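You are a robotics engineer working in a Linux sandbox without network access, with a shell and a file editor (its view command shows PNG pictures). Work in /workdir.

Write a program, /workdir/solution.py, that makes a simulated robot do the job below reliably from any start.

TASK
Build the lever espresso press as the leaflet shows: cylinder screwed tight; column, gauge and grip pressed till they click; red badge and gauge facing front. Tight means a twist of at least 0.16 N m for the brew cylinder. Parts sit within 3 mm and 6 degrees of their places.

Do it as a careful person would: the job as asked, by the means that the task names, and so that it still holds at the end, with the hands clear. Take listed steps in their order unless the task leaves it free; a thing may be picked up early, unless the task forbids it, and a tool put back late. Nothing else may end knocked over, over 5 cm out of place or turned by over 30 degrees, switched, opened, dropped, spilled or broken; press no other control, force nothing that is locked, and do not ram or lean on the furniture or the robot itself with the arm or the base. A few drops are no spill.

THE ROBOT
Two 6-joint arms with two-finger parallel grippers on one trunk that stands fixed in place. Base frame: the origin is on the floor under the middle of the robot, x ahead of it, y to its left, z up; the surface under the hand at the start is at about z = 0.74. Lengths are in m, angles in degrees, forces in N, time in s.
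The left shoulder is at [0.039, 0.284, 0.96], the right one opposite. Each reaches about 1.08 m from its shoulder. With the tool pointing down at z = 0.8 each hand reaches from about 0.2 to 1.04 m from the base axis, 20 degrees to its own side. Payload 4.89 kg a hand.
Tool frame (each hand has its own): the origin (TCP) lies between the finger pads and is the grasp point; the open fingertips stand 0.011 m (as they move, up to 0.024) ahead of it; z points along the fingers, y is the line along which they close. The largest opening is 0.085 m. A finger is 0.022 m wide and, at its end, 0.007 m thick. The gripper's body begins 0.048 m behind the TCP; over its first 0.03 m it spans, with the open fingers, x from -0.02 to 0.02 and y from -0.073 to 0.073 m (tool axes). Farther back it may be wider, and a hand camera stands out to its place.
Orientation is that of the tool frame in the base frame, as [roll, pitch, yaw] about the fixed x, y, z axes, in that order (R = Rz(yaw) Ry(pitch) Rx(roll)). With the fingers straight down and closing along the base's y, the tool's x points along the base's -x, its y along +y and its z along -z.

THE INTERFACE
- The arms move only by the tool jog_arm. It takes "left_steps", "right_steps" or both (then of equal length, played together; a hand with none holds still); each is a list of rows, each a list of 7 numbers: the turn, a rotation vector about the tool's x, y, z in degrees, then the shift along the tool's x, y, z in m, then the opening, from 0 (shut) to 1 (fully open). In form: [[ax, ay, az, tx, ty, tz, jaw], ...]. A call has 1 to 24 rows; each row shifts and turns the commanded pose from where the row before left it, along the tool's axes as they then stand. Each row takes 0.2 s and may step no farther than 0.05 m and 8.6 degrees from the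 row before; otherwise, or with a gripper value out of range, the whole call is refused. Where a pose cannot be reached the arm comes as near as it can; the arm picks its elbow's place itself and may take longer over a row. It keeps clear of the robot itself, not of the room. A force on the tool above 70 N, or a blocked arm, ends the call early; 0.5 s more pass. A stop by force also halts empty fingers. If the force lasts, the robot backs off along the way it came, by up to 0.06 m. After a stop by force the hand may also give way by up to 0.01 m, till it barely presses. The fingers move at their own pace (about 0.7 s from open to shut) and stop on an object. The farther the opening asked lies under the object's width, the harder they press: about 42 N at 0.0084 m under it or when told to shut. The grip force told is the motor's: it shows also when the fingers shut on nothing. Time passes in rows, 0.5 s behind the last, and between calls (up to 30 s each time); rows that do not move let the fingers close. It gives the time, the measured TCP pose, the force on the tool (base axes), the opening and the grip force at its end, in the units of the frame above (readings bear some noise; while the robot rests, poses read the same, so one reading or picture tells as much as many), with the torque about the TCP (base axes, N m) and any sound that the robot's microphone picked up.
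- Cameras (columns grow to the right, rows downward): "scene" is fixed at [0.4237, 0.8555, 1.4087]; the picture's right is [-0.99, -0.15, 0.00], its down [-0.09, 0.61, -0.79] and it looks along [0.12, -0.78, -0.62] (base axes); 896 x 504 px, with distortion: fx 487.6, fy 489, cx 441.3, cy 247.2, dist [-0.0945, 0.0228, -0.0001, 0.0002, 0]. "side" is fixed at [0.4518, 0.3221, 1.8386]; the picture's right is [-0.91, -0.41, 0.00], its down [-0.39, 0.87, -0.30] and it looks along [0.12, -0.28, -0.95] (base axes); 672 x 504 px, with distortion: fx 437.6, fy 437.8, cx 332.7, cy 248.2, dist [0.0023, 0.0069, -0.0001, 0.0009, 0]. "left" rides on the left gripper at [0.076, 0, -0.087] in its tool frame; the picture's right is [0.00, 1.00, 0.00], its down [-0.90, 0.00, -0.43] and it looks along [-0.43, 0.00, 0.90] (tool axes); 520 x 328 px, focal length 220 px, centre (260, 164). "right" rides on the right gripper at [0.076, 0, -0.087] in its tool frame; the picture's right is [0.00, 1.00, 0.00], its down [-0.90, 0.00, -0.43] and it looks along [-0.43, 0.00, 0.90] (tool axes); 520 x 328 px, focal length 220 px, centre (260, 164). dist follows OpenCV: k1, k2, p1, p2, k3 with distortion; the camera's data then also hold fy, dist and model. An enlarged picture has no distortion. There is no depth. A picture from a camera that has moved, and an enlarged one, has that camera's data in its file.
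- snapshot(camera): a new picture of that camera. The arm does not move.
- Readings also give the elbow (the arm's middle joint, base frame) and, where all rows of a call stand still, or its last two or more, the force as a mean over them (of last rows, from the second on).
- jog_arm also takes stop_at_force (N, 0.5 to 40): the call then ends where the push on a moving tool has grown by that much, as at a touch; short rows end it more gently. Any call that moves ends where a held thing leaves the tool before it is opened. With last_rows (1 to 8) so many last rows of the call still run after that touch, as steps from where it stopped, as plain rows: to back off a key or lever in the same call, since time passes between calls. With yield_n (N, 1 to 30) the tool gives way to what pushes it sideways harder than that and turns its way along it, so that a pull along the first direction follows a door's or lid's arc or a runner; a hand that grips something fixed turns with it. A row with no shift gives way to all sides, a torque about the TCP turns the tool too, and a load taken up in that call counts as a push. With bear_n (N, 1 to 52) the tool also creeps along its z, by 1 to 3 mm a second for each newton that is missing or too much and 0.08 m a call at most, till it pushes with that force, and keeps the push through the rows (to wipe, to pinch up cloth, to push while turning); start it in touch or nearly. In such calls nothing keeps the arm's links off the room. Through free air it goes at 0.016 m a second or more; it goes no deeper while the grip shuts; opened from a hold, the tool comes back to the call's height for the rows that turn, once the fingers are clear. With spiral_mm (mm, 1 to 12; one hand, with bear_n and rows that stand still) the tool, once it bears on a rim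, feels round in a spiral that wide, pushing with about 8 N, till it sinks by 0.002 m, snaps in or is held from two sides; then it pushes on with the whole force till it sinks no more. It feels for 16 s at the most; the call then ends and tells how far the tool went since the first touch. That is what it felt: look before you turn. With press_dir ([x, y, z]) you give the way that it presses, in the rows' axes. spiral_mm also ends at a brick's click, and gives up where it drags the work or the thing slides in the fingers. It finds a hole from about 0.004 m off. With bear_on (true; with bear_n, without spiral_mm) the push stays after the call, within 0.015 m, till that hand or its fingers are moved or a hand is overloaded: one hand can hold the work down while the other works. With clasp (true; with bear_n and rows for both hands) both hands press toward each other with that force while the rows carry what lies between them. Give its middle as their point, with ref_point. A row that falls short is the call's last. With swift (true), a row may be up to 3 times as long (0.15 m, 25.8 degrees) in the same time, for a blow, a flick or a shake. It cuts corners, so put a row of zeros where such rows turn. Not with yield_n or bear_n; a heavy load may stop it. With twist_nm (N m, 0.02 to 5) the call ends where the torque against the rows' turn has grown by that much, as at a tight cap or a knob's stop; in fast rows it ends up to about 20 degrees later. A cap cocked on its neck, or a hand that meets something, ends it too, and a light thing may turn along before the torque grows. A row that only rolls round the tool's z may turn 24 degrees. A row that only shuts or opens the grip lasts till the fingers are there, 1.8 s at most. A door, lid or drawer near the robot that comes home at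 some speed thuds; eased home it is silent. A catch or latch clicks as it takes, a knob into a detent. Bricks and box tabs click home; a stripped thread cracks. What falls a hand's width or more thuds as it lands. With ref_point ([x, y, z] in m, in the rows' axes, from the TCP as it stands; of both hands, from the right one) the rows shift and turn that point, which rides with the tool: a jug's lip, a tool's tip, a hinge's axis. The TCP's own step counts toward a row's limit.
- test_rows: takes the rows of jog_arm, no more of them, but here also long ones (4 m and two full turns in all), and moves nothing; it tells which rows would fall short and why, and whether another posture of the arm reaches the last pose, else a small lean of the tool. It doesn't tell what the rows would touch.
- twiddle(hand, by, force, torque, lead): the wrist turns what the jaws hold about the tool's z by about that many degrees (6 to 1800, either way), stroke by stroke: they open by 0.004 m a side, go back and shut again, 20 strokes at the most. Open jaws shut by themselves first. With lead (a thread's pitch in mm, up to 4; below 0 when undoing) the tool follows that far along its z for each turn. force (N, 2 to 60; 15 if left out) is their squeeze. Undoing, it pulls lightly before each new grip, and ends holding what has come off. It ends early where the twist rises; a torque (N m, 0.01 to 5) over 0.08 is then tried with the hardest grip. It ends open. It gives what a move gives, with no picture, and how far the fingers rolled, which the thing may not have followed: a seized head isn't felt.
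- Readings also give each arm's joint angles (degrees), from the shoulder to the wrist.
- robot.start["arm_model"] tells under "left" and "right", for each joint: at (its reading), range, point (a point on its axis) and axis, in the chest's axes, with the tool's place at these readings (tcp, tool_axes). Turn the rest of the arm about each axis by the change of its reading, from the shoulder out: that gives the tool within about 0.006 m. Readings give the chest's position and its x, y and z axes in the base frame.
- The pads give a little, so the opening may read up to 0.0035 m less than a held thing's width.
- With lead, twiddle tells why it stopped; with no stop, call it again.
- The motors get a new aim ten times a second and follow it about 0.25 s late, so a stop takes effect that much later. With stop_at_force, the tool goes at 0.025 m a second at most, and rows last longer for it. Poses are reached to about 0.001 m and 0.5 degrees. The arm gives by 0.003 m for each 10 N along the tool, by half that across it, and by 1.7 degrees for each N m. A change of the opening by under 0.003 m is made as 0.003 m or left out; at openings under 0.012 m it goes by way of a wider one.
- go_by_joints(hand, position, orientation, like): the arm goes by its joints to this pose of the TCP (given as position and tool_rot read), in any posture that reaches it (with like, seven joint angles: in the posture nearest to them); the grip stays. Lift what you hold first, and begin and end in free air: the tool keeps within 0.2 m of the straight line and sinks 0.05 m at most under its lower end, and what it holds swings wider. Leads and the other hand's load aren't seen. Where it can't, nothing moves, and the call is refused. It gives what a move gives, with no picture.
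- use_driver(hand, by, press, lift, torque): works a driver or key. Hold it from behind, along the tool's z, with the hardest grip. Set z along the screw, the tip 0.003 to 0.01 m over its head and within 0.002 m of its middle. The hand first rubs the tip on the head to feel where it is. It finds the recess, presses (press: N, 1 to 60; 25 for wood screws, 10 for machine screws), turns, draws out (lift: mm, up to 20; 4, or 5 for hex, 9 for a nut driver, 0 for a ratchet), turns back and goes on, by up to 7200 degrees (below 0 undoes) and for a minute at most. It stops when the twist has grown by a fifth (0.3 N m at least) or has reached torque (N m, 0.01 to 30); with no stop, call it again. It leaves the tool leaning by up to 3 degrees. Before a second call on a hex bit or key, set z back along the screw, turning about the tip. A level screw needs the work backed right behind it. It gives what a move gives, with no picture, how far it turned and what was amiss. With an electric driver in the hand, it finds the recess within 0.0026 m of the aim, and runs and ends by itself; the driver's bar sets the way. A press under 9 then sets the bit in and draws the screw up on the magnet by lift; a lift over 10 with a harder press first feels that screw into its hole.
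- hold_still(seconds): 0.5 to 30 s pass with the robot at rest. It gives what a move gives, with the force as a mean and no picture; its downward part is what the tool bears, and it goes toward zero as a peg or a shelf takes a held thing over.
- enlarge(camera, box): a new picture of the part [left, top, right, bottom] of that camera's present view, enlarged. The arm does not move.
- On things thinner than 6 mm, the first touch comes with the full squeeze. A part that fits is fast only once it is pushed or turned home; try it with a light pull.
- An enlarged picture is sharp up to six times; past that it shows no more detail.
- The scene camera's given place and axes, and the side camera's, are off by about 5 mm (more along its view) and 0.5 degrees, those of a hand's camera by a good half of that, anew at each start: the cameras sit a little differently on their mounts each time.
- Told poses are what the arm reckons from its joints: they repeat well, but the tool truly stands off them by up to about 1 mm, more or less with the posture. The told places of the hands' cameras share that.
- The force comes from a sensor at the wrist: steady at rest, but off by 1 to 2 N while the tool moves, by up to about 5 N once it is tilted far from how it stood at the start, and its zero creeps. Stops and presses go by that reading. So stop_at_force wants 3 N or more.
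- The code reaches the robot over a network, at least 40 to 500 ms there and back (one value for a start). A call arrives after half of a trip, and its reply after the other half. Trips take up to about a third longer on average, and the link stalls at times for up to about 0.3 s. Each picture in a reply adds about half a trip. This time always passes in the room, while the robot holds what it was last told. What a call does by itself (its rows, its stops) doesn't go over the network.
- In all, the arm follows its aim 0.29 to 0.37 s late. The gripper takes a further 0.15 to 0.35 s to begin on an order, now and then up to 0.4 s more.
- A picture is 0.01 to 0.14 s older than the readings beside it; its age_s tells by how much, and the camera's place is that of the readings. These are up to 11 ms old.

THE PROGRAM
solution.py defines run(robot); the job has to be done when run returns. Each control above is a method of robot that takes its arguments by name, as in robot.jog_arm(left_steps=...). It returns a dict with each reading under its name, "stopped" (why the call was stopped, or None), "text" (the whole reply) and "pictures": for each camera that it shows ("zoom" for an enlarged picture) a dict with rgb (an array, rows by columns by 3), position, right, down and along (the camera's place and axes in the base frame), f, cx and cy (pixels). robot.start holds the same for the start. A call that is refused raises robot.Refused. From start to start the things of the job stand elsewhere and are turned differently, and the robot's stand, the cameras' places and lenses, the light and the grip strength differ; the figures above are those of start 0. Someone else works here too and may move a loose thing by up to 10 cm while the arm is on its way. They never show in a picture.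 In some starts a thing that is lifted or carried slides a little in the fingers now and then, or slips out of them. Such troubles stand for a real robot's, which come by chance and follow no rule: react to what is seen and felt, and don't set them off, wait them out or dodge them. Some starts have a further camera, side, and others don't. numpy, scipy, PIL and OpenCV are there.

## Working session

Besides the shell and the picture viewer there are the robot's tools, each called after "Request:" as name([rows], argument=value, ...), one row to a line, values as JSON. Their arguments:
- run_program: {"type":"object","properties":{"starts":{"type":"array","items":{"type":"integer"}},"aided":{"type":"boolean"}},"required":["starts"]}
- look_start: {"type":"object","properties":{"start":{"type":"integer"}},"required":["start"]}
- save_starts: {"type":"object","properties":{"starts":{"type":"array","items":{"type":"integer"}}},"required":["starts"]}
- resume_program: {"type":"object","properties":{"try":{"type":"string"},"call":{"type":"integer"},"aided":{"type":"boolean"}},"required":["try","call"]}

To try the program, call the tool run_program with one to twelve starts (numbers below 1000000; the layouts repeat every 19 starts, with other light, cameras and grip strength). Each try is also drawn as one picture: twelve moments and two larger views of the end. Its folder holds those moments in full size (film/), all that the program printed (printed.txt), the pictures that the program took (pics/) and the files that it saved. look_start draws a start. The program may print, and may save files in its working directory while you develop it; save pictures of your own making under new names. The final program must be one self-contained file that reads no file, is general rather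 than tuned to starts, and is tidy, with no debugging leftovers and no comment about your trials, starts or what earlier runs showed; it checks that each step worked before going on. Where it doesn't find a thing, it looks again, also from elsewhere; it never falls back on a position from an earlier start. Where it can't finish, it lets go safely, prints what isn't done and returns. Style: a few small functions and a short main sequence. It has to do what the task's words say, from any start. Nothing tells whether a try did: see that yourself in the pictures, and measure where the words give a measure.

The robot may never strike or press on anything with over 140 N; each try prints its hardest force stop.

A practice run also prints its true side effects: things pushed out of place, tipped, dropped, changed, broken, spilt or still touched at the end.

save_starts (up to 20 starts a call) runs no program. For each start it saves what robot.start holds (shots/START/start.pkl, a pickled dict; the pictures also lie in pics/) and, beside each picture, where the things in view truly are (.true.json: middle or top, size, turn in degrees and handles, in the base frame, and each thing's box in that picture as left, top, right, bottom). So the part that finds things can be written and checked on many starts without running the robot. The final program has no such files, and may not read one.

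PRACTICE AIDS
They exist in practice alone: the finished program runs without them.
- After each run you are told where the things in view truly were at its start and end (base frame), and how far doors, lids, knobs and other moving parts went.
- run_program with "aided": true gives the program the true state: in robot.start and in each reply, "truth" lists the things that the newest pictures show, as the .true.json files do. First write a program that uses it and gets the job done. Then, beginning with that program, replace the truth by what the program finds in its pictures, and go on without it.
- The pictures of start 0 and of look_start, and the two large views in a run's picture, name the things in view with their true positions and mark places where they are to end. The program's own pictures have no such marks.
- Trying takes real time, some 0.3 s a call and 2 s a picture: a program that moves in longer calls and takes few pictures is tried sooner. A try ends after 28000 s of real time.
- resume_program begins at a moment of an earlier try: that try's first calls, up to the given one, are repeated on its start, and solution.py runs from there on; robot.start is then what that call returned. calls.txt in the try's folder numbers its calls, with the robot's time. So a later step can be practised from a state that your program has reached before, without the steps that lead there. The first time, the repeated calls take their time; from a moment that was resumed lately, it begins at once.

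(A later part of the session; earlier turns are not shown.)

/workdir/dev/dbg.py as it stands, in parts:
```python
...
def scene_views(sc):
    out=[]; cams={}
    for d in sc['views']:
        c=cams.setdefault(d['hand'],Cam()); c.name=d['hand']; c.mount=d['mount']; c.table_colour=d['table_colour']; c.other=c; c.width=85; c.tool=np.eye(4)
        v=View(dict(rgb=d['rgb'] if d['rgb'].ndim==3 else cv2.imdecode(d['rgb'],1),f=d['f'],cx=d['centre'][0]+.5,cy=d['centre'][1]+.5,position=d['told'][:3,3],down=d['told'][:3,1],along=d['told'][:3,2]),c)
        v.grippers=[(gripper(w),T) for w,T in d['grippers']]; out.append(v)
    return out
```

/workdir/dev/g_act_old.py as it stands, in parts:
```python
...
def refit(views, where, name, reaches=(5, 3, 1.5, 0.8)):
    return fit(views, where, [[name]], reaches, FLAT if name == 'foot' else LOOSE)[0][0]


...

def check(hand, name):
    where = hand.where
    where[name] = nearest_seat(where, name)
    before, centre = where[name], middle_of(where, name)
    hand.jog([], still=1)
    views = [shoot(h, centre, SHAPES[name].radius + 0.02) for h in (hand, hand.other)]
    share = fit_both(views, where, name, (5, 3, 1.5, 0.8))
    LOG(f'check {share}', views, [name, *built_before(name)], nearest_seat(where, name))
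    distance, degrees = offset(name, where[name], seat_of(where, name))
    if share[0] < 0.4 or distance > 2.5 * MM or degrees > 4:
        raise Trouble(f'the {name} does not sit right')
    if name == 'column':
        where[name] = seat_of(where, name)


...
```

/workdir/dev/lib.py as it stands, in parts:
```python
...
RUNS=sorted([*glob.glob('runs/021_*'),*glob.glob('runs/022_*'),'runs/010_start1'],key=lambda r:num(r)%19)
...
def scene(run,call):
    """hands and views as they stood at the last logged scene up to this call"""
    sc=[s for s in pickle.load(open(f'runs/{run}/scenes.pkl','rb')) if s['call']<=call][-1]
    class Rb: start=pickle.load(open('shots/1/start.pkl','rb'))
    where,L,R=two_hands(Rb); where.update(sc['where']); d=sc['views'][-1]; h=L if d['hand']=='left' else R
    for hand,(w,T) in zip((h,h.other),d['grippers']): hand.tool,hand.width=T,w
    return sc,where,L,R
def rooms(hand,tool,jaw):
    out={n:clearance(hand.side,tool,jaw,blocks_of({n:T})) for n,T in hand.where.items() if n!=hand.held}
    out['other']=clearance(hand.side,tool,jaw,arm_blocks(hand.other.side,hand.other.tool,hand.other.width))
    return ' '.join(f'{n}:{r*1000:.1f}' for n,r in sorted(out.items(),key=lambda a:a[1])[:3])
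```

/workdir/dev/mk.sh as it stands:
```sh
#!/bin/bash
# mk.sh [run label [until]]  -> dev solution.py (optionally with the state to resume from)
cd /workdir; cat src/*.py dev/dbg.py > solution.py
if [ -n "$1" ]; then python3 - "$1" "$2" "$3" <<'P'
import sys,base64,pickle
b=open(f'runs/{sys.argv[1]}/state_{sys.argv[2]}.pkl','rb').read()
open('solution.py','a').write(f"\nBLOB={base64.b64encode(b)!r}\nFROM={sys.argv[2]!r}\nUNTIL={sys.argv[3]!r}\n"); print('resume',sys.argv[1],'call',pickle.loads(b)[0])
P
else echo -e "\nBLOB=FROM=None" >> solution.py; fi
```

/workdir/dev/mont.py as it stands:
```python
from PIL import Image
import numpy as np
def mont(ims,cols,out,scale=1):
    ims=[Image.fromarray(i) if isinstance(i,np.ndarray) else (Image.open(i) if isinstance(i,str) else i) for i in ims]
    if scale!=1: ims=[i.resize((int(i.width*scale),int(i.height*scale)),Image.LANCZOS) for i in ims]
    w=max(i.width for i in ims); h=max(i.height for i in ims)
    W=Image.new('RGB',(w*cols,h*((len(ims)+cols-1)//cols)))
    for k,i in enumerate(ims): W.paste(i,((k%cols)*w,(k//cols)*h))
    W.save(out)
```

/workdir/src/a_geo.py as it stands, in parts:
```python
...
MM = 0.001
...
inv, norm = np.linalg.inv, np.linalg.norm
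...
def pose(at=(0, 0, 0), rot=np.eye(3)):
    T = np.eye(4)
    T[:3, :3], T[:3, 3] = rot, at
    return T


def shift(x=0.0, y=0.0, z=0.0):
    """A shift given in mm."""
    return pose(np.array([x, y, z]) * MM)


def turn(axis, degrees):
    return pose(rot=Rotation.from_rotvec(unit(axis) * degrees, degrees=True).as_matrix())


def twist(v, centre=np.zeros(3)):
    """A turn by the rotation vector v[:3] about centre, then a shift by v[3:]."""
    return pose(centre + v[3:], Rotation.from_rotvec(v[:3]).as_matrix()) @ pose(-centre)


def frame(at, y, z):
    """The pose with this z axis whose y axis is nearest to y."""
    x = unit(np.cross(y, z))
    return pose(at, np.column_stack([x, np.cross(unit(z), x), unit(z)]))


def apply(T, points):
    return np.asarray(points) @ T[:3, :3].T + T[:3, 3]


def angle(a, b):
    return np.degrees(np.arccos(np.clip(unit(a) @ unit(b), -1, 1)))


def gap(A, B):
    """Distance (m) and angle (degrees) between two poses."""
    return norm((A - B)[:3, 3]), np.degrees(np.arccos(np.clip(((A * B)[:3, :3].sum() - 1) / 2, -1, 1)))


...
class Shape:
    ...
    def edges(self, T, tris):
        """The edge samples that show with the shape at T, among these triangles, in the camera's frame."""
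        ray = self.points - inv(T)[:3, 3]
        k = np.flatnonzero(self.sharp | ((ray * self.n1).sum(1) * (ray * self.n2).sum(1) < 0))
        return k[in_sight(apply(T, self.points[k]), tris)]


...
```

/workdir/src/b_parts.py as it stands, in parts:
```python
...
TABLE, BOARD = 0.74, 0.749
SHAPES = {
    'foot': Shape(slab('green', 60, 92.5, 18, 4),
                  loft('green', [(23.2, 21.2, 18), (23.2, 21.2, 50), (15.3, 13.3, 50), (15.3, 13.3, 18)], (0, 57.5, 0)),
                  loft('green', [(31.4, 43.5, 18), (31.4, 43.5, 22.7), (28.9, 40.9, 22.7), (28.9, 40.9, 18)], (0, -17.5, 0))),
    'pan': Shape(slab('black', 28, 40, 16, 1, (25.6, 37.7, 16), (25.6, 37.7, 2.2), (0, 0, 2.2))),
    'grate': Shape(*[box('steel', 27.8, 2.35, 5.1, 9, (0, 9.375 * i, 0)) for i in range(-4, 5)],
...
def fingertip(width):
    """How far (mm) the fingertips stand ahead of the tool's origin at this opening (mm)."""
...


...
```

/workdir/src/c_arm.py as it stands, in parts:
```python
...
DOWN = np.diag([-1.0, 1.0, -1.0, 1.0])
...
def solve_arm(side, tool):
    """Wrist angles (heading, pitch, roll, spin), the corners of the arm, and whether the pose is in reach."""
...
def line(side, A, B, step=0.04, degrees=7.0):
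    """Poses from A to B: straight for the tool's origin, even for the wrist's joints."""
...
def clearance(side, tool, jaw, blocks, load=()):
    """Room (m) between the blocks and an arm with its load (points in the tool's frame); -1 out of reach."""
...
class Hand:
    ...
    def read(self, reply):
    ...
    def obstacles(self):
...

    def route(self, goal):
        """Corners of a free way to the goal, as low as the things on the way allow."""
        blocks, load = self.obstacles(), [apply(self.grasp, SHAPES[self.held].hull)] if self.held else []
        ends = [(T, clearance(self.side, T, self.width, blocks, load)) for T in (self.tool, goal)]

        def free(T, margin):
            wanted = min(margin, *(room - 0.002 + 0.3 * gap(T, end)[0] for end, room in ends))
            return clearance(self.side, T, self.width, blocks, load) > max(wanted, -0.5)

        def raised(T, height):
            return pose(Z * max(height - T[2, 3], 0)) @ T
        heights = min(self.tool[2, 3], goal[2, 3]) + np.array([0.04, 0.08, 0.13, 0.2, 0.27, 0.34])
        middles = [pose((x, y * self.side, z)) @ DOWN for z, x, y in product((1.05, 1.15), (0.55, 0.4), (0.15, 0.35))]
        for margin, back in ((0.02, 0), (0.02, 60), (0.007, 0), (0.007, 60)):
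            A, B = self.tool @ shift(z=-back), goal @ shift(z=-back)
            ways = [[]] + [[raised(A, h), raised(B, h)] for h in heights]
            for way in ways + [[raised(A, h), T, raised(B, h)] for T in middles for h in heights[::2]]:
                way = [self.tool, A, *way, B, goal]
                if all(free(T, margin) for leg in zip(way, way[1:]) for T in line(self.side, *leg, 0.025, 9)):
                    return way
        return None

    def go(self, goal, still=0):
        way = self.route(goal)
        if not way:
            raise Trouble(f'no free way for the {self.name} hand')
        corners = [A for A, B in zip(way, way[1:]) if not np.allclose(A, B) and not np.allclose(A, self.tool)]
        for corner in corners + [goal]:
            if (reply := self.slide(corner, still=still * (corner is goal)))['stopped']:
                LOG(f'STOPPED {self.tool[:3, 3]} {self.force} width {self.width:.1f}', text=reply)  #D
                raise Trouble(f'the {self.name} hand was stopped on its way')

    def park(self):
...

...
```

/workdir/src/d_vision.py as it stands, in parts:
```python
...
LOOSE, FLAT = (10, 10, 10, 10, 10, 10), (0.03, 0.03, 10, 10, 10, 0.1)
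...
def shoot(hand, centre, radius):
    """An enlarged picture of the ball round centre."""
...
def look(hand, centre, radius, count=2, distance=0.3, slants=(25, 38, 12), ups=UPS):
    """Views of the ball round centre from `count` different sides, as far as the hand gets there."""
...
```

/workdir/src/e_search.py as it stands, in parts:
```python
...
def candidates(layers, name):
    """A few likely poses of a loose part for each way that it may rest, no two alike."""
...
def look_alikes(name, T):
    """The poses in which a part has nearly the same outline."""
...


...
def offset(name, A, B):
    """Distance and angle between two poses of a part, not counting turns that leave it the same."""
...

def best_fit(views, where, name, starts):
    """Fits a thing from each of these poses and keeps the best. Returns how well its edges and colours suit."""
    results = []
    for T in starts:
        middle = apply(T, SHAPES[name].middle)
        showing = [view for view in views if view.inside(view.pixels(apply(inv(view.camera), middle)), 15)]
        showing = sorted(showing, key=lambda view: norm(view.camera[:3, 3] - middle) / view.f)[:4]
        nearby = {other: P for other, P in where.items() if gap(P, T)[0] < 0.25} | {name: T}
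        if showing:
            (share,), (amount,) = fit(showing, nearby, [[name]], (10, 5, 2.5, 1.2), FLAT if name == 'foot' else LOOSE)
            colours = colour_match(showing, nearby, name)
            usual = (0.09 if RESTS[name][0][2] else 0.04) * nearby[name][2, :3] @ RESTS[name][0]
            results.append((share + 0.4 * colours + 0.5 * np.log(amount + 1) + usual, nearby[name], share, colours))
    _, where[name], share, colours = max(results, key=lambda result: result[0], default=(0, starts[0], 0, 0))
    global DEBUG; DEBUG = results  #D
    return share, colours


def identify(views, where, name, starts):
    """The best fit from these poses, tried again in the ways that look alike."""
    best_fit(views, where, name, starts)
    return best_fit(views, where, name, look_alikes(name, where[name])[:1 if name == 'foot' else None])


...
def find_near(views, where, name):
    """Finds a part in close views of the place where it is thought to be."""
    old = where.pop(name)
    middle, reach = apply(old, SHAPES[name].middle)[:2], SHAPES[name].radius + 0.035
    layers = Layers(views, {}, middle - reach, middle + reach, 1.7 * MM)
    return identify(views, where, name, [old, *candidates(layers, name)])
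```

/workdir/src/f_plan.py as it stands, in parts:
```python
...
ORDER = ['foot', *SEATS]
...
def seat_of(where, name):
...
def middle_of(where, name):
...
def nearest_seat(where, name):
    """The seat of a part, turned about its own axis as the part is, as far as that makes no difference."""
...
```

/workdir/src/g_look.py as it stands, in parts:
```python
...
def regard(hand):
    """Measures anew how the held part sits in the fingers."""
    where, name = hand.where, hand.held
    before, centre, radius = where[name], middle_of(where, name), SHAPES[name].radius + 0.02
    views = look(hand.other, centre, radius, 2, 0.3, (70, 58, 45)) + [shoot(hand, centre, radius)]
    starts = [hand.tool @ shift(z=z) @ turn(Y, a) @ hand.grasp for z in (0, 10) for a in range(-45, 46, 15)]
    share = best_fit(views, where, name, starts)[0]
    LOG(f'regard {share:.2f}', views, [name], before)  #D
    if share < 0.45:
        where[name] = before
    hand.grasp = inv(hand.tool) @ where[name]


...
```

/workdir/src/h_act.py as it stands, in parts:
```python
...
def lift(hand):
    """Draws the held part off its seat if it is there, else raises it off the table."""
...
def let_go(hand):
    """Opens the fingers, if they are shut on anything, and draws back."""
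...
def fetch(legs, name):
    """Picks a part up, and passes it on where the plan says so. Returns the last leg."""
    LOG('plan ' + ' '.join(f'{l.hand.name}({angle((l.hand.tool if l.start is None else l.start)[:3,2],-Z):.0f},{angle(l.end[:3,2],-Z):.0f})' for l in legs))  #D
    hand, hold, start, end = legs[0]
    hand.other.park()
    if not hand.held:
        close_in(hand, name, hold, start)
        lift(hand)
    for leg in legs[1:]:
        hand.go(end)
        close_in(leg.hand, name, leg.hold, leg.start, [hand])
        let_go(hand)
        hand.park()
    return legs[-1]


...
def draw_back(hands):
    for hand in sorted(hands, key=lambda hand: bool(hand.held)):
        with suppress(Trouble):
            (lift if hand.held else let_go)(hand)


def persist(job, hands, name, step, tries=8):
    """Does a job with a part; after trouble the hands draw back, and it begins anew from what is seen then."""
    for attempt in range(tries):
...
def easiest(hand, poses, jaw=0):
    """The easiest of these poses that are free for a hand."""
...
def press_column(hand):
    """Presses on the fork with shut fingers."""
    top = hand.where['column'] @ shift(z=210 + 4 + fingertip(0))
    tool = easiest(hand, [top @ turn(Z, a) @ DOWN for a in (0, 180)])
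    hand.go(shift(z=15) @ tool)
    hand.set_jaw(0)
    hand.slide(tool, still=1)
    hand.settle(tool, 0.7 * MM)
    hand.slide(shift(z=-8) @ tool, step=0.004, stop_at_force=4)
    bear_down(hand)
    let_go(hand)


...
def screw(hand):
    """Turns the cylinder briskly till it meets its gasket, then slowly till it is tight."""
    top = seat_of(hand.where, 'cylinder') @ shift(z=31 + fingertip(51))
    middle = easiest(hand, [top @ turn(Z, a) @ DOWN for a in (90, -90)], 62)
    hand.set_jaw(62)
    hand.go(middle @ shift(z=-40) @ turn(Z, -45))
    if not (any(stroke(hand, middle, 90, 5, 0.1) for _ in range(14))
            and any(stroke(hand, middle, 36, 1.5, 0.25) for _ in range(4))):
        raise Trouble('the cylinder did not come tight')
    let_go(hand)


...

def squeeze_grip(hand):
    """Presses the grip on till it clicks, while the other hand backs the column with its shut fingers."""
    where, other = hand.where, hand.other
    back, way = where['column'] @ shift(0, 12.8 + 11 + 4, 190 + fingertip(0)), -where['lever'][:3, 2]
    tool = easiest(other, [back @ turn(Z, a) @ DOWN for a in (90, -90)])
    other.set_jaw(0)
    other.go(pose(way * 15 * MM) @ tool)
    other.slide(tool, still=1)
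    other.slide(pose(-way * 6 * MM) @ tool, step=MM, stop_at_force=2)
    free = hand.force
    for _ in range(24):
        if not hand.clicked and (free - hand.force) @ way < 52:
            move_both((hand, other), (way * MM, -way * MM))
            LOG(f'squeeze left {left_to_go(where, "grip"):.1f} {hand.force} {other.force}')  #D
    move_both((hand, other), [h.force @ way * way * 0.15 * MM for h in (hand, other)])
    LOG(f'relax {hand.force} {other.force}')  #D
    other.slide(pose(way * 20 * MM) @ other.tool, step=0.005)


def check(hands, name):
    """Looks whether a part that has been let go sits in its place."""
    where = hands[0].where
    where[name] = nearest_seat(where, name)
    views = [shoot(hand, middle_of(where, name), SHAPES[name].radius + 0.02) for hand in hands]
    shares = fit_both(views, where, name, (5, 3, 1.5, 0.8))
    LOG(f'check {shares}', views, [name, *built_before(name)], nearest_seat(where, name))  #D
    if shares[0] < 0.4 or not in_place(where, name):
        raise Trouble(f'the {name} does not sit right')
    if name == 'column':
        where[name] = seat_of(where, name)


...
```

View /workdir/runs/023_start0/film.png

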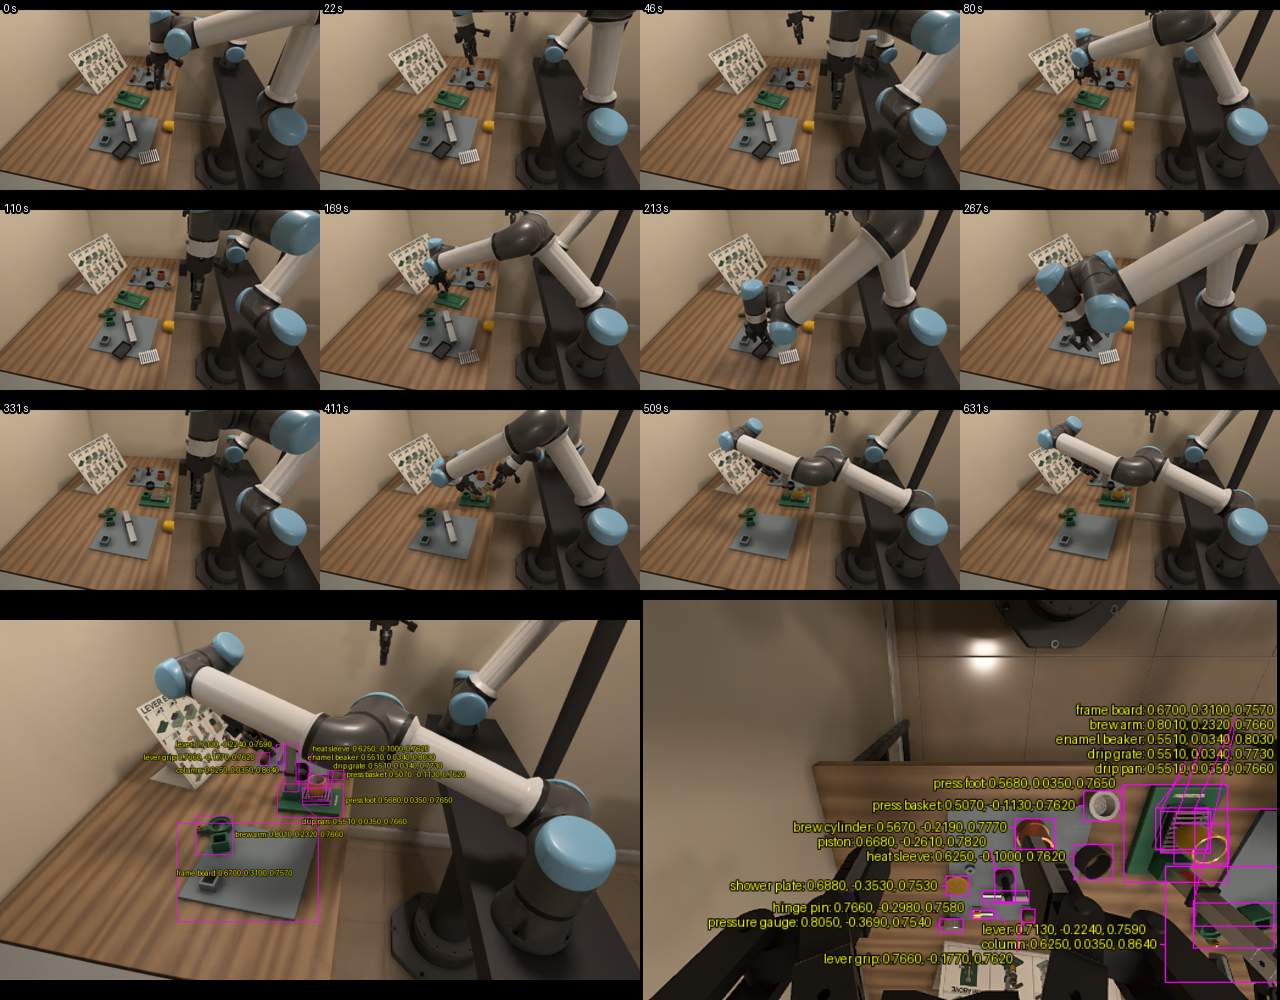

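```bash
cd /workdir && cut -c1-190 runs/023_start2/printed.txt | head -200 | grep "advance\|spiral\|touched" | sed 's/stopped in row/STOP/'; cut -c1-190 runs/023_start0/printed.txt | head -50 | grep -v "line up"; cd runs/023_start2; ls v07[01]*; python3 -c "
import cv2,glob,numpy as np
ims=[cv2.imread(f) for f in sorted(glob.glob('v07[01]*pin*'))]
cv2.imwrite('/workdir/t.png',np.vstack([np.hstack(ims)[:,:1040],np.hstack(ims)[:,1040:2080]]))"
```

```text
[134] pan: advance left 3.6 [-0.1  0.7 -0.1] STOP 8 (left hand): force
[135] pan: spiral left -0.5 [-0.5 -6.5  5.8] the left tool went since the first touch: [-0.0012, 0.0025, -0.0004]
[136] pan: advance left -0.5 [-0.3 -0.3  0.4] STOP 2 (left hand): force
[172] grate: advance left 2.4 [-1.   0.   0.5] 
[213] beaker: advance left 1.2 [-1.9 -1.3 -1.3] STOP 7 (left hand): force
[267] column: advance left 26.9 [-2.1 -0.2 -2.4] 
[268] column: advance left 8.7 [-1.5  0.  -3.3] 
[269] column: advance left 1.8 [-1.7 -0.1 -1.8] STOP 10 (right hand): force
[331] arm: advance left 110.9 [-1.7 -0.9 -2.2] 
[332] arm: advance left 47.7 [-2.8 -0.3 -3.3] STOP 18 (left hand): force
[333] arm: spiral left -1.4 [12.7 -8.5  1.7] the left tool went since the first touch: [-0.0008, 0.0015, -0.0004]
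[365] basket: advance left 17.0 [-0.8 -0.2 -0.7] 
[366] basket: advance left 11.0 [-0.9 -0.7 -0.3] 
[367] basket: advance left 4.6 [-1.1  0.2 -0.6] 
[403] plate: advance left 1.9 [-0.9  0.2 -0.3] 
[439] cylinder: advance left 5.8 [-1.3  0.2 -1.6] 
[440] cylinder: advance left 4.6 [-2.2  0.2 -1.4] STOP 5 (right hand): force
[546] sleeve: advance left 33.8 [-0.4  0.8  1.2] 
[547] sleeve: advance left 5.6 [-1.   0.8  1.2] 
[548] sleeve: advance left 0.4 [-0.7  0.9  1.6] STOP 9 (right hand): force
[602] piston: advance left 41.6 [-0.8  1.1  1.4] STOP 7 (right hand): force
[603] piston: spiral left 0.6 [-0.6  1.1  5.1] the right tool went since the first touch: [-0.0009, 0.0, -0.0005]
[604] piston: advance left 0.5 [0.3 0.5 1. ] STOP 3 (right hand): force
[657] gauge: advance left 2.7 [-1.1 -0.3 -0.5] 
[658] gauge: advance left 1.7 [-0.7  0.2  0.4] STOP 5 (left hand): force
[693] lever: advance left 16.9 [-1.  -0.1  0.7] 
[694] lever: advance left 6.1 [-0.9  0.8  0.7] 
[695] lever: advance left -0.1 [-1.8  1.   1.8] STOP 10 (right hand): force
[737] pin: advance left 26.1 [-0.9  1.1  1.1] STOP 10 (right hand): force
[738] pin: spiral left 0.6 [-2.9 -1.1  0.9] the right tool went since the first touch: [0.0001, 0.0041, -0.0001] | STOP 4 (right hand): it sank and bears again, or is held from two
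[739] pin: advance left 0.6 [-2.3 -0.6  1.2] STOP 3 (right hand): force
[778] grip: advance left 34.0 [-0.6  0.9  0.7] 
[779] grip: advance left 10.7 [-0.9  0.8  1.1] 
[780] grip: advance left 1.7 [-2.1  1.   0.9] STOP 13 (right hand): force
[812] grip: advance left 33.3 [-0.8  0.6  0.7] 
[813] grip: advance left 11.5 [-1.   0.6  0.8] 
[814] grip: advance left 1.0 [-1.8  0.9  0.9] STOP 14 (right hand): force
[846] grip: advance left 34.4 [-0.7  1.2  0.6] 
[847] grip: advance left 10.0 [-0.7  0.5  0.4] 
[848] grip: advance left 0.9 [-1.9  0.8  1.2] STOP 14 (right hand): force
[57] explore: doubtful ['piston']
[61] explore: inspect 0.72 0.79 moved [ 4.61 -1.95  2.72] [ -3.56   9.22 -87.69] vs truth [-0.5  0.4  0.1] tilt 0
[61] == foot clock 148 cpu 56
[66] foot: inspect 0.76 0.79 moved [ 0.12  0.05 -0.05] [-0.01  0.   -0.04] vs truth [-0.2  0.6 -0.4] tilt 0
[66] foot: plan left(0,0)
[69] foot: pre-grasp 0.75 moved [-0.09 -0.2  -0.03] [-0.26  0.1  -0.09] vs truth [-0.4  0.7 -0.4] tilt 0
[72] foot: width 42.4 of 42.4 force [ 0.1  0.3 -0.5]
[83] foot: inspect 0.70 0.77 moved [-0.21  0.08 -1.48] [ 1.2   0.31 -0.08] vs truth [-0.5  0.4 -0.1] tilt 0
[83] == pan clock 192 cpu 60
[87] pan: inspect 0.68 0.65 moved [0.51 0.19 1.06] [ 2.3  -0.49  0.82] vs truth [-0.7  0.6 -0.8] tilt 0
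[87] pan: plan left(2,0)
[91] pan: pre-grasp 0.68 moved [-0.38 -0.23 -0.35] [-0.44 -0.91 -0.45] vs truth [-0.3  0.6 -1.1] tilt 0
[96] pan: width 56.0 of 56 force [-0.1 -0.2 -0.8]
[116] pan: advance left 0.8 [ 0.2 -0.3  1.5] 
[117] pan: advance left 0.8 [0.  0.2 0.8] stopped in row 3 (left hand): force
[121] pan: check [0.61 0.67] moved [ 0.06 -0.2   0.18] [-0.09 -0.79  0.25] vs truth [-0.4  0.3  0.1] tilt 0
[121] == grate clock 255 cpu 63
[126] grate: inspect 0.81 0.61 moved [ 0.68 -0.18  3.44] [179.61   0.05   1.82] vs truth [ 0.   0.3 -0.4] tilt 10
[126] grate: plan left(10,1)
[129] grate: pre-grasp 0.86 moved [-0.11 -0.1   0.04] [-0.05  0.19 -0.03] vs truth [ 0.1  0.3 -0.3] tilt 10
[135] grate: width 56.0 of 56 force [-0.4  0.2 -1. ]
[153] grate: advance left 1.5 [ 0.1 -0.4 -0.5] 
[157] grate: check [0.83 0.69] moved [-0.38 -0.46 -0.56] [-0.24  0.54  0.27] vs truth [0.1 0.8 0. ] tilt 0
[157] == beaker clock 315 cpu 68
[162] beaker: inspect 0.78 0.85 moved [-0.28  1.33 -0.38] [ 0.55  0.03 -8.23] vs truth [-0.3  0.2  1. ] tilt 90
[162] beaker: plan right(45,45)
[167] beaker: pre-grasp 0.21 moved [ 5.41 -0.1   0.13] [-0.07 -0.06  0.01] vs truth [-25.9  12.8   1. ] tilt 88
Trouble: the beaker is not where it was.
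[175] beaker: inspect 0.79 0.73 moved [-0.02 -0.45  0.04] [-0.01 -0.01 -0.02] vs truth [-0.5  0.2 -0.1] tilt 0
[179] beaker: inspect 0.73 0.81 moved [ 16.13  -1.35 -26.25] [ -0.94  -6.48 -16.24] vs truth [-0.5 -0.1 -0.2] tilt 88
[179] beaker: plan left(45,45)
[182] beaker: pre-grasp 0.71 moved [-0.08  0.33 -0.45] [-0.24  0.14 -0.  ] vs truth [-0.1 -0.2  0.1] tilt 88
[187] beaker: width 51.2 of 51.5 force [ 0.6  0.2 -2.1]
[206] beaker: advance left 0.2 [ 0.4 -1.9  0.9] stopped in row 7 (left hand): force
[210] beaker: check [0.7  0.75] moved [ 0.06 -0.09  0.32] [-0.46 -0.13  0.  ] vs truth [-0.1  0.3  0. ] tilt 0
[210] == column clock 416 cpu 75
[215] column: inspect 0.73 0.70 moved [0.06 0.35 0.51] [-0.33  0.12  0.67] vs truth [-0.7  0.9 -0.1] tilt 92
[215] column: plan left(47,45)
[218] column: pre-grasp 0.82 moved [ 0.33  0.46 -0.34] [ 0.46 -0.16 -0.37] vs truth [-0.9  0.5  0.3] tilt 92
[222] column: width 30.0 of 30 force [-0.3 -0.9 -2.8]
[239] column: advance left 27.9 [-0.2 -1.3 -1.2] 
[240] column: advance left 8.3 [ 0.8 -0.8 -1.1] 
v0707_pin_inspect.jpg
v0711_pin_pre-grasp.jpg
```

View /workdir/t.png

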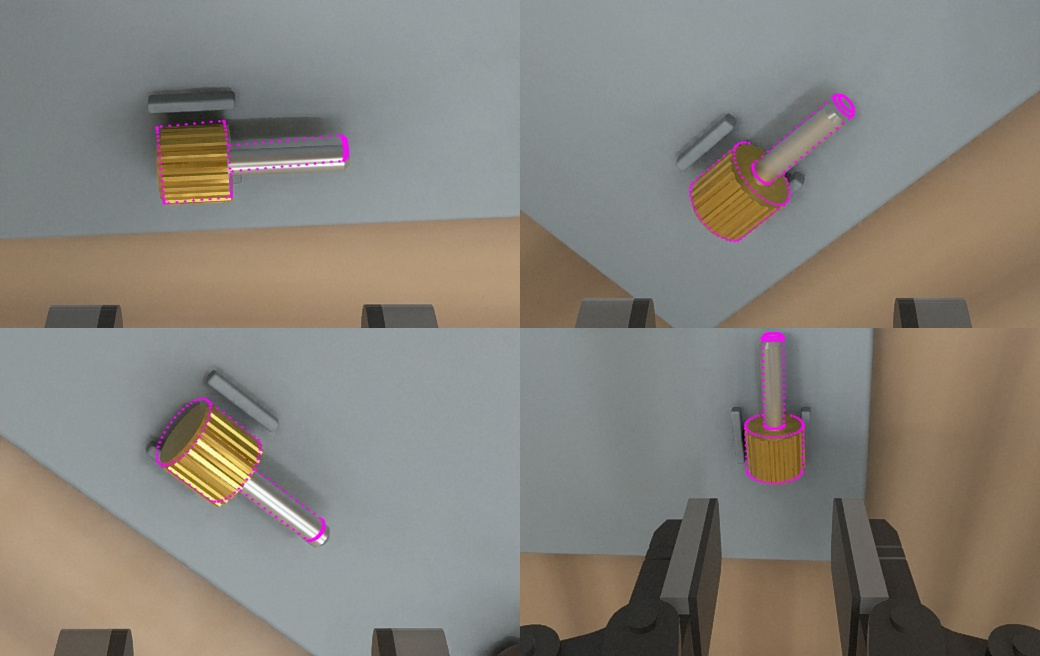

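```bash
cd /workdir && export OMP_NUM_THREADS=1 OPENBLAS_NUM_THREADS=1 && cat > dev/sub.py <<'EOF'
def sub(path, old, new, count=1):
    s=open(path).read()
    assert old in s, (path, old)
    open(path,'w').write(s.replace(old,new,count))
def between(path, a, b, new):
    s=open(path).read(); i=s.index(a); j=s.index(b,i) if b else len(s)
    open(path,'w').write(s[:i]+new+s[j:])
EOF
python3 - <<'EOF'
exec(open('dev/sub.py').read())
between('src/c_arm.py','    def route(self','    def go(self','''    def route(self, goal):
        """Corners of a free way to the goal: straight or as low as may be over things, else after steps aside."""
        blocks, load = self.obstacles(), [apply(self.grasp, SHAPES[self.held].hull)] if self.held else []
        ends = [(T, max(clearance(self.side, T, self.width, blocks, load), -0.02)) for T in (self.tool, goal)]

        def free(way, margin):
            return all(clearance(self.side, T, self.width, blocks, load)
                       > min(margin, *(room - 0.002 + 0.3 * gap(T, end)[0] for end, room in ends))
                       for leg in zip(way, way[1:]) for T in line(self.side, *leg, 0.025, 9))
        random, ways = np.random.default_rng(0), ([[self.tool]], [[goal]])
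        for trial in range(80):
            margin, (*out, A), (*back, B) = 0.02 if trial < 12 else 0.007, ways[0][-1], ways[1][-1]
            for height in min(A[2, 3], B[2, 3]) + np.array([0, 0.04, 0.08, 0.13, 0.2, 0.27, 0.34]):
                way = [A, *(pose(Z * max(height - T[2, 3], 0)) @ T for T in (A, B)), B]
                if free(way, margin):
                    return out + way + back[::-1]
            known = ways[trial % 2]
            for _ in range(10):
                way = known[random.integers(len(known))]
                upright = pose(way[-1][:3, 3] + random.normal((0, 0, 0.08), 0.08)) @ turn(Z, random.normal(0, 60)) @ DOWN
                steps = [way[-1] @ shift(z=-60)] if trial < 2 else line(self.side, way[-1], upright)
                if free([way[-1], step := steps[random.integers(len(steps))]], margin):
                    known.append([*way, step])
                    break
        return None

''')
sub('src/h_act.py','''        with suppress(Trouble):
            (lift if hand.held else let_go)(hand)
''','''        with suppress(Trouble):
            if hand.held:
                lift(hand)
            elif clearance(hand.side, hand.tool, hand.width, hand.obstacles()) < 0.012:
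                let_go(hand)
''')
sub('src/h_act.py','''    top = hand.where['column'] @ shift(z=210''','''    hand.other.park()
    top = hand.where['column'] @ shift(z=210''')
sub('src/h_act.py','''    top = seat_of(hand.where, 'cylinder')''','''    hand.other.park()
    top = seat_of(hand.where, 'cylinder')''')
sub('src/h_act.py','''    back, way = where['column'] @ shift(0, 12.8 + 11 + 4, 190 + fingertip(0)), -where['lever'][:3, 2]
    tool = easiest(other, [back @ turn(Z, a) @ DOWN for a in (90, -90)])
''','''    tool, way = easiest(other, braces(where)), -where['lever'][:3, 2]
''')
sub('src/h_act.py','''def squeeze_grip(''','''def braces(where):
    """The tool's poses with its shut fingertips just behind the column's top."""
    tips = where['column'] @ shift(0, 12.8 + 11 + 4, 190)
    return [tips @ turn(Y, roll) @ turn(X, -lean) @ turn(Z, spin) @ shift(z=fingertip(0)) @ DOWN
            for roll, lean, spin in product((0, -20, 20, -35, 35), (0, 10, 20, 30), (90, -90))]


def squeeze_grip(''')
sub('src/h_act.py','''def check(hands, name):
    """Looks whether a part that has been let go sits in its place."""
    where = hands[0].where
    where[name] = nearest_seat(where, name)
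    views = [shoot(hand, middle_of(where, name), SHAPES[name].radius + 0.02) for hand in hands]
''','''def check(hand, name):
    """Looks whether the part that this hand has let go of sits in its place."""
    where = hand.where
    where[name] = nearest_seat(where, name)
    centre, radius = middle_of(where, name), SHAPES[name].radius + 0.02
    views = [shoot(hand, centre, radius), *look(hand.other, centre, radius, 1, 0.24, (70, 58, 45))]
''')
sub('src/h_act.py',"        check(hands, name)","        check(nearest, name)")
EOF
cat > dev/t.py <<'EOF'
exec(open('dev/lib.py').read())
sc,where,L,R=scene('023_start0',235)
L.tool=seat_of(where,'column')@inv(where['column'])@L.tool; where['column']=seat_of(where,'column'); L.width=42
R.tool=R.home
top=seat_of(where,'column')@shift(z=229+fingertip(0))@turn(Z,0)@DOWN
T0=L.tool
for back in(40,80,120):
    L.tool=T0@shift(z=-back)
    for goal in(L.home,easiest(L,[top,top@turn(Z,180)])):
        t=time.time(); way=L.route(goal); print(back,solve_arm(1,L.tool)[2],way and [(T[:3,3],round(angle(T[:3,2],-Z))) for T in way],round(time.time()-t,2))
sc,where,L,R=scene('023_start2',772)
R.tool=nearest_seat(where,'grip')@inv(where['grip'])@R.tool
T=easiest(L,braces(where)); print(T,rooms(L,T,0)); L.width=0
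t=time.time(); way=L.route(pose(-where['lever'][:3,2]*.015)@T); print(way and [(T[:3,3],round(angle(T[:3,2],-Z))) for T in way],round(time.time()-t,2))
for run,call,name in(('023_start2',707,'pin'),('023_start2',557,'piston'),('023_start2',65,'piston'),('023_start2',108,'pan'),('023_start2',670,'lever')):
    sc,where,L,R=scene(run,call); views=scene_views(sc); T=where[name]; m=middle_of(where,name)
    starts=[T]+[twist(np.r_[np.radians(a)*ax,0,0,0],m)@T for ax in(X,Y,Z) for a in(-10,10)]
    best_fit(views,where,name,starts); print(name)
    for r in DEBUG: print('  ',round(r[0],2),round(r[2],2),(apply(r[1],SHAPES[name].middle)-sc['truth'][name]['centre'])*1000,round(angle(r[1][:3,2],Z)))
EOF
python3 dev/t.py
```

```text
40 True [(array([0.66, 0.03, 0.91]), 45), (array([0.68, 0.04, 0.91]), 39), (array([0.8 , 0.05, 0.93]), 9), (array([0.8 , 0.05, 0.93]), 9), (array([0.36, 0.43, 1.1 ]), 0), (array([0.36, 0.43, 1.1 ]), 0), (array([0.38, 0.42, 1.08]), 0)] 0.21
40 True [(array([0.66, 0.03, 0.91]), 45), (array([0.68, 0.04, 0.91]), 39), (array([0.8 , 0.05, 0.93]), 9), (array([0.8 , 0.05, 0.97]), 9), (array([0.62, 0.04, 1.02]), 0), (array([0.62, 0.04, 1.02]), 0), (array([0.63, 0.04, 1.01]), 0)] 0.18
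80 False [(array([0.69, 0.03, 0.94]), 45), (array([0.64, 0.06, 1.02]), 23), (array([0.64, 0.06, 1.02]), 23), (array([0.36, 0.55, 1.19]), 0), (array([0.36, 0.55, 1.19]), 0), (array([0.38, 0.42, 1.14]), 0), (array([0.38, 0.42, 1.08]), 0)] 0.1
80 False [(array([0.69, 0.03, 0.94]), 45), (array([0.64, 0.06, 1.02]), 23), (array([0.64, 0.06, 1.02]), 23), (array([0.6 , 0.16, 1.12]), 0), (array([0.6 , 0.16, 1.12]), 0), (array([0.63, 0.04, 1.07]), 0), (array([0.63, 0.04, 1.01]), 0)] 0.08
120 False None 1.22
120 False None 1.34
[[-1.   -0.    0.    0.7 ]
 [-0.    0.94 -0.34  0.01]
 [-0.   -0.34 -0.94  0.97]
 [ 0.    0.    0.    1.  ]] column:4.0 lever:6.8 other:12.1
[(array([0.56, 0.13, 0.99]), 72), (array([0.58, 0.18, 1.01]), 72), (array([0.57, 0.23, 1.11]), 45), (array([0.57, 0.23, 1.11]), 45), (array([0.75, 0.02, 0.97]), 15), (array([0.75, 0.02, 0.97]), 15), (array([0.72, 0.01, 0.97]), 20)] 0.98
pin
   2.78 0.54 [ 0.77  0.66 -2.15] 95
   2.89 0.59 [ 1.45 -0.11 -3.11] 99
   2.85 0.57 [ 0.83  0.66 -2.18] 95
   2.94 0.62 [ 0.55  0.9  -1.07] 93
   2.82 0.56 [ 1.04  0.36 -2.59] 97
   2.88 0.58 [ 1.44  0.   -3.25] 100
   2.77 0.54 [-0.1   0.32 -1.25] 94
piston
   3.49 0.63 [-0.17 -0.55  0.61] 102
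   3.56 0.67 [-0.16  0.24  0.39] 105
   3.48 0.63 [-0.17 -0.57  0.62] 102
   3.48 0.63 [-0.17 -0.56  0.61] 102
   3.48 0.62 [-0.15 -0.59  0.56] 102
   3.54 0.66 [-0.18  0.29  0.33] 105
   3.12 0.46 [-1.67 -0.42  3.73] 100
piston
   3.48 0.63 [ 0.37  1.09 -0.51] 83
   3.1 0.47 [-0.31  1.18  0.7 ] 87
   3.37 0.58 [ 1.23  0.27 -1.75] 81
   3.48 0.64 [ 0.38  1.08 -0.49] 83
   3.47 0.63 [ 0.38  1.08 -0.48] 83
   3.47 0.63 [ 0.4   1.09 -0.53] 83
   2.95 0.37 [-1.27  0.07 -1.37] 85
pan
   3.63 0.6 [ 1.05 -0.01 -0.75] 11
   3.42 0.49 [ 1.47  3.7  -2.25] 15
   3.59 0.58 [ 0.33  0.56 -2.92] 9
   3.67 0.62 [ 0.72  0.71 -0.5 ] 11
   3.71 0.64 [ 0.69  0.78 -0.6 ] 11
   3.47 0.52 [-0.31  1.56 -2.4 ] 9
   3.42 0.49 [ 1.08  0.61 -2.28] 9
lever
   3.64 0.81 [ 0.62  0.48 -1.44] 90
   3.48 0.69 [ 0.35  0.4  -1.35] 90
   3.63 0.8 [ 0.57  0.47 -1.43] 90
   3.64 0.81 [ 0.63  0.48 -1.45] 90
   3.64 0.81 [ 0.59  0.48 -1.44] 90
   2.35 0.18 [ 4.21 -0.33  5.8 ] 92
   2.47 0.23 [-3.12 -0.54 -0.9 ] 89
```

```bash
cd /workdir && export OMP_NUM_THREADS=1 OPENBLAS_NUM_THREADS=1 && python3 - <<'EOF'
exec(open('dev/sub.py').read())
sub('src/h_act.py',"elif clearance(hand.side, hand.tool, hand.width, hand.obstacles()) < 0.012:","elif hand.jaw < hand.width - 2 or -0.5 < clearance(hand.side, hand.tool, hand.width, hand.obstacles()) < 0.012:")
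sub('src/e_search.py',"def best_fit(views, where, name, starts):","def best_fit(views, where, name, starts, reaches=(10, 5, 2.5, 1.2)):")
sub('src/e_search.py',"[[name]], (10, 5, 2.5, 1.2), FLAT","[[name]], reaches, FLAT")
EOF
cat > dev/t.py <<'EOF'
exec(open('dev/lib.py').read())
import collections
res=collections.defaultdict(list)
def polish(views,where,name,a,reaches):
    T,m=where[name],middle_of(where,name)
    starts=[T]+[twist(np.r_[np.radians(a)*s*ax,0,0,0],m)@T for ax in np.eye(3) for s in(-1,1)]+[shift(z=z)@T for z in(-2,2)]
    return best_fit(views,where,name,starts,reaches)
for run in RUNS[int(sys.argv[1])::4]:
    truth,where,L,R,views=load(run); rng=np.random.default_rng(1)
    for name in ORDER[1:]:
        vs=[v for v in views if v.tag.endswith(name)][:3 if name in('pin','grip') else 2]
        if len(vs)<2: continue
        good=where[name]; tr=vs[-1].truth.get(name,truth[name])
        if norm(middle_of(where,name)-tr['centre'])>.005: continue
        for k in range(2):
            where[name]=twist(np.r_[rng.normal(0,.12,3),rng.normal(0,.002,3)],middle_of(where,name))@good
            s0=best_fit(vs,where,name,[where[name]])[0]; T0=where[name]; row=[s0,*offset(name,T0,good)]
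            for a,reaches in((6,(4,2,1.2)),(6,(2.5,1.5,1)),(10,(4,2,1.2))):
                where[name]=T0; s=polish(vs,where,name,a,reaches)[0]; row+=[s,*offset(name,where[name],good)]
            res[name].append(row); where[name]=good
for n,r in res.items():
    r=np.array(r)*np.tile([1,1000,1],4); print(f'{n:9}',len(r),r.mean(0),r.max(0)[[1,2,4,5,7,8,10,11]])
EOF
(python3 dev/t.py 0 > t0.txt 2>&1 &) ; python3 dev/t.py 1; sleep 15; cat t0.txt
```

```text
pan       8 [0.7  0.55 0.58 0.72 0.62 0.85 0.72 0.53 0.97 0.71 0.59 0.66] [1.01 1.56 1.04 1.69 0.92 2.26 1.04 1.56]
grate     8 [0.82 0.27 0.12 0.83 0.27 0.13 0.83 0.26 0.12 0.83 0.27 0.11] [0.7  0.34 0.7  0.34 0.7  0.34 0.67 0.25]
beaker    10 [0.51 3.38 6.71 0.67 1.89 1.58 0.58 2.65 3.3  0.7  0.53 0.79] [12.16 15.08 15.    9.86 14.84  9.92  1.24  2.11]
column    10 [0.76 0.99 1.13 0.76 0.4  1.01 0.79 0.15 0.15 0.78 0.17 0.16] [8.43 9.68 2.48 8.46 0.39 0.52 0.41 0.57]
arm       10 [0.55 2.33 4.51 0.68 0.77 2.04 0.66 1.05 2.41 0.61 1.33 3.25] [ 7.94 21.15  6.47 18.39  6.53 18.33  3.59 17.99]
basket    10 [0.72 0.21 0.11 0.73 0.21 0.11 0.73 0.2  0.11 0.73 0.21 0.11] [0.49 0.21 0.5  0.19 0.48 0.21 0.5  0.19]
plate     10 [0.83 0.39 0.19 0.83 0.39 0.19 0.83 0.39 0.19 0.83 0.39 0.2 ] [0.92 0.35 0.91 0.32 0.91 0.32 0.91 0.33]
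cylinder  10 [0.8  0.41 0.06 0.8  0.41 0.06 0.8  0.4  0.06 0.8  0.41 0.06] [1.39 0.18 1.38 0.17 1.37 0.17 1.38 0.18]
sleeve    10 [0.8  0.45 0.21 0.8  0.42 0.19 0.8  0.36 0.1  0.8  0.44 0.2 ] [0.75 0.56 0.68 0.47 0.66 0.24 0.72 0.52]
piston    10 [0.63 1.85 3.75 0.7  0.47 0.71 0.66 0.95 1.43 0.72 0.41 0.44] [ 5.45 13.38  0.91  3.12  3.58  5.56  0.75  2.91]
gauge     10 [0.68 1.21 7.26 0.7  0.63 3.12 0.7  0.68 3.67 0.71 0.47 2.13] [ 3.06 19.55  2.19 13.66  2.23 13.73  1.56  9.69]
lever     10 [0.45 3.41 8.93 0.67 0.93 2.71 0.64 1.78 5.84 0.61 2.46 6.92] [ 7.27 17.19  3.56 16.21  6.41 22.54  6.76 16.49]
pin       8 [0.6  0.56 2.83 0.66 0.44 2.19 0.65 0.39 2.18 0.66 0.59 2.86] [ 2.27 16.21  1.65  5.46  1.63  6.62  2.87 10.51]
grip      8 [0.44 4.24 8.81 0.65 3.68 5.18 0.63 3.36 6.06 0.66 3.61 4.61] [22.42 26.34 26.86 23.55 22.97 24.77 25.41 24.42]
pan       10 [0.67 0.92 1.17 0.69 0.93 1.3  0.67 0.94 1.05 0.68 0.8  1.21] [2.08 2.73 2.03 2.72 1.99 2.71 1.28 2.66]
grate     10 [0.8  0.48 0.26 0.81 0.45 0.18 0.8  0.44 0.19 0.81 0.45 0.18] [0.81 0.6  0.63 0.33 0.61 0.32 0.63 0.32]
beaker    10 [0.61 1.55 3.87 0.75 0.3  0.21 0.73 0.36 0.39 0.72 0.37 0.41] [ 7.54 14.23  0.73  0.37  1.11  1.67  1.95  2.72]
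column    10 [0.66 1.09 2.83 0.7  0.73 2.12 0.69 0.7  1.72 0.69 0.71 1.76] [ 4.12 11.51  3.47 12.01  3.43 12.05  3.47 12.01]
arm       10 [0.56 1.29 3.09 0.73 0.24 0.17 0.7  0.39 0.49 0.68 0.57 0.73] [2.99 7.82 0.57 0.32 1.77 2.69 2.55 4.16]
basket    10 [0.76 0.32 0.11 0.76 0.32 0.11 0.76 0.31 0.1  0.76 0.32 0.11] [0.56 0.29 0.57 0.28 0.55 0.27 0.56 0.28]
plate     10 [0.79 0.26 0.21 0.8  0.26 0.21 0.8  0.25 0.19 0.8  0.26 0.18] [0.36 0.41 0.35 0.43 0.35 0.39 0.35 0.39]
cylinder  10 [0.77 0.29 0.08 0.77 0.29 0.08 0.77 0.25 0.08 0.77 0.28 0.07] [0.61 0.15 0.61 0.15 0.57 0.17 0.61 0.15]
sleeve    10 [0.79 0.36 0.1  0.8  0.31 0.08 0.79 0.29 0.11 0.79 0.33 0.08] [0.7  0.15 0.7  0.13 0.63 0.19 0.73 0.13]
piston    10 [0.59 2.08 4.73 0.72 0.43 0.19 0.68 0.66 0.75 0.72 0.41 0.15] [ 4.57 11.82  0.76  0.79  2.18  4.63  0.76  0.36]
gauge     8 [0.67 1.02 6.14 0.68 0.87 5.18 0.68 0.87 5.24 0.69 0.49 2.64] [ 3.27 21.5   2.3  15.56  2.26 15.86  2.05 13.85]
lever     10 [0.5  3.47 6.42 0.73 1.48 2.62 0.63 4.07 4.9  0.66 2.5  6.04] [11.62 21.93 10.82 20.73 17.91 21.84 10.82 20.73]
pin       6 [0.66 0.44 0.85 0.72 0.22 0.22 0.72 0.25 0.32 0.72 0.2  0.27] [1.36 3.86 0.25 0.54 0.29 0.42 0.26 0.58]
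grip      10 [0.51 4.33 5.38 0.71 1.25 1.6  0.66 3.06 3.15 0.72 1.64 1.63] [19.49 15.44  9.77 11.88 23.62 19.11 14.19 14.  ]
```

```bash
cd /workdir && export OMP_NUM_THREADS=1 OPENBLAS_NUM_THREADS=1 && python3 - <<'EOF'
exec(open('dev/sub.py').read())
sub('src/e_search.py',"""    for T in starts:
        middle = apply(T""","""    for T in starts:
        if name == 'foot':
            T = frame((*T[:2, 3], TABLE), T[:3, 1], Z)
        middle = apply(T""")
sub('src/e_search.py',"look_alikes(name, where[name])[:1 if name == 'foot' else None])","""look_alikes(name, where[name]))


def polish(views, where, name):
    \"\"\"Fits a part again from poses close by, which frees a fit that has caught on the wrong edges.\"\"\"
    T, nudges = where[name], np.diag([0.14] * 3 + [2 * MM] * 3)
    starts = [twist(v, middle_of(where, name)) @ T for v in (np.zeros(6), *nudges, *-nudges)]
    return best_fit(views, where, name, starts, (4, 2, 1.2))""")
sub('src/e_search.py',"    return identify(views, where, name, [old, *candidates(layers, name)])","    identify(views, where, name, [old, *candidates(layers, name)])\n    return polish(views, where, name)")
sub('src/g_look.py',"    share = best_fit(views, where, name, starts)[0]\n","    best_fit(views, where, name, starts)\n    share = polish(views, where, name)[0]\n")
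EOF
grep -n "foot" src/g_look.py | head -20; bash dev/mk.sh
```

```text
24:    """Learns how the cameras truly sit on the hands, by looking at the foot with the wrists turned in three ways."""
28:            close += look(hand, middle_of(where, 'foot'), 0.11, count, distance, ups=(up,))
30:    fit(views + close, where, [[name] for name in ('foot', *BOARDS)], (16, 10, 6, 3, 2, 1), FLAT, (0.6, 4), True)
41:        locate(hands, name, 'foot')
85:    """Finds the foot anew; what has been built before this step has moved with it."""
87:    before = where['foot']
89:        locate(hands, 'foot', step)
91:        where['foot'] = before
93:    where.update({name: where['foot'] @ inv(before) @ where[name] for name in built_before(step)[1:]})
```

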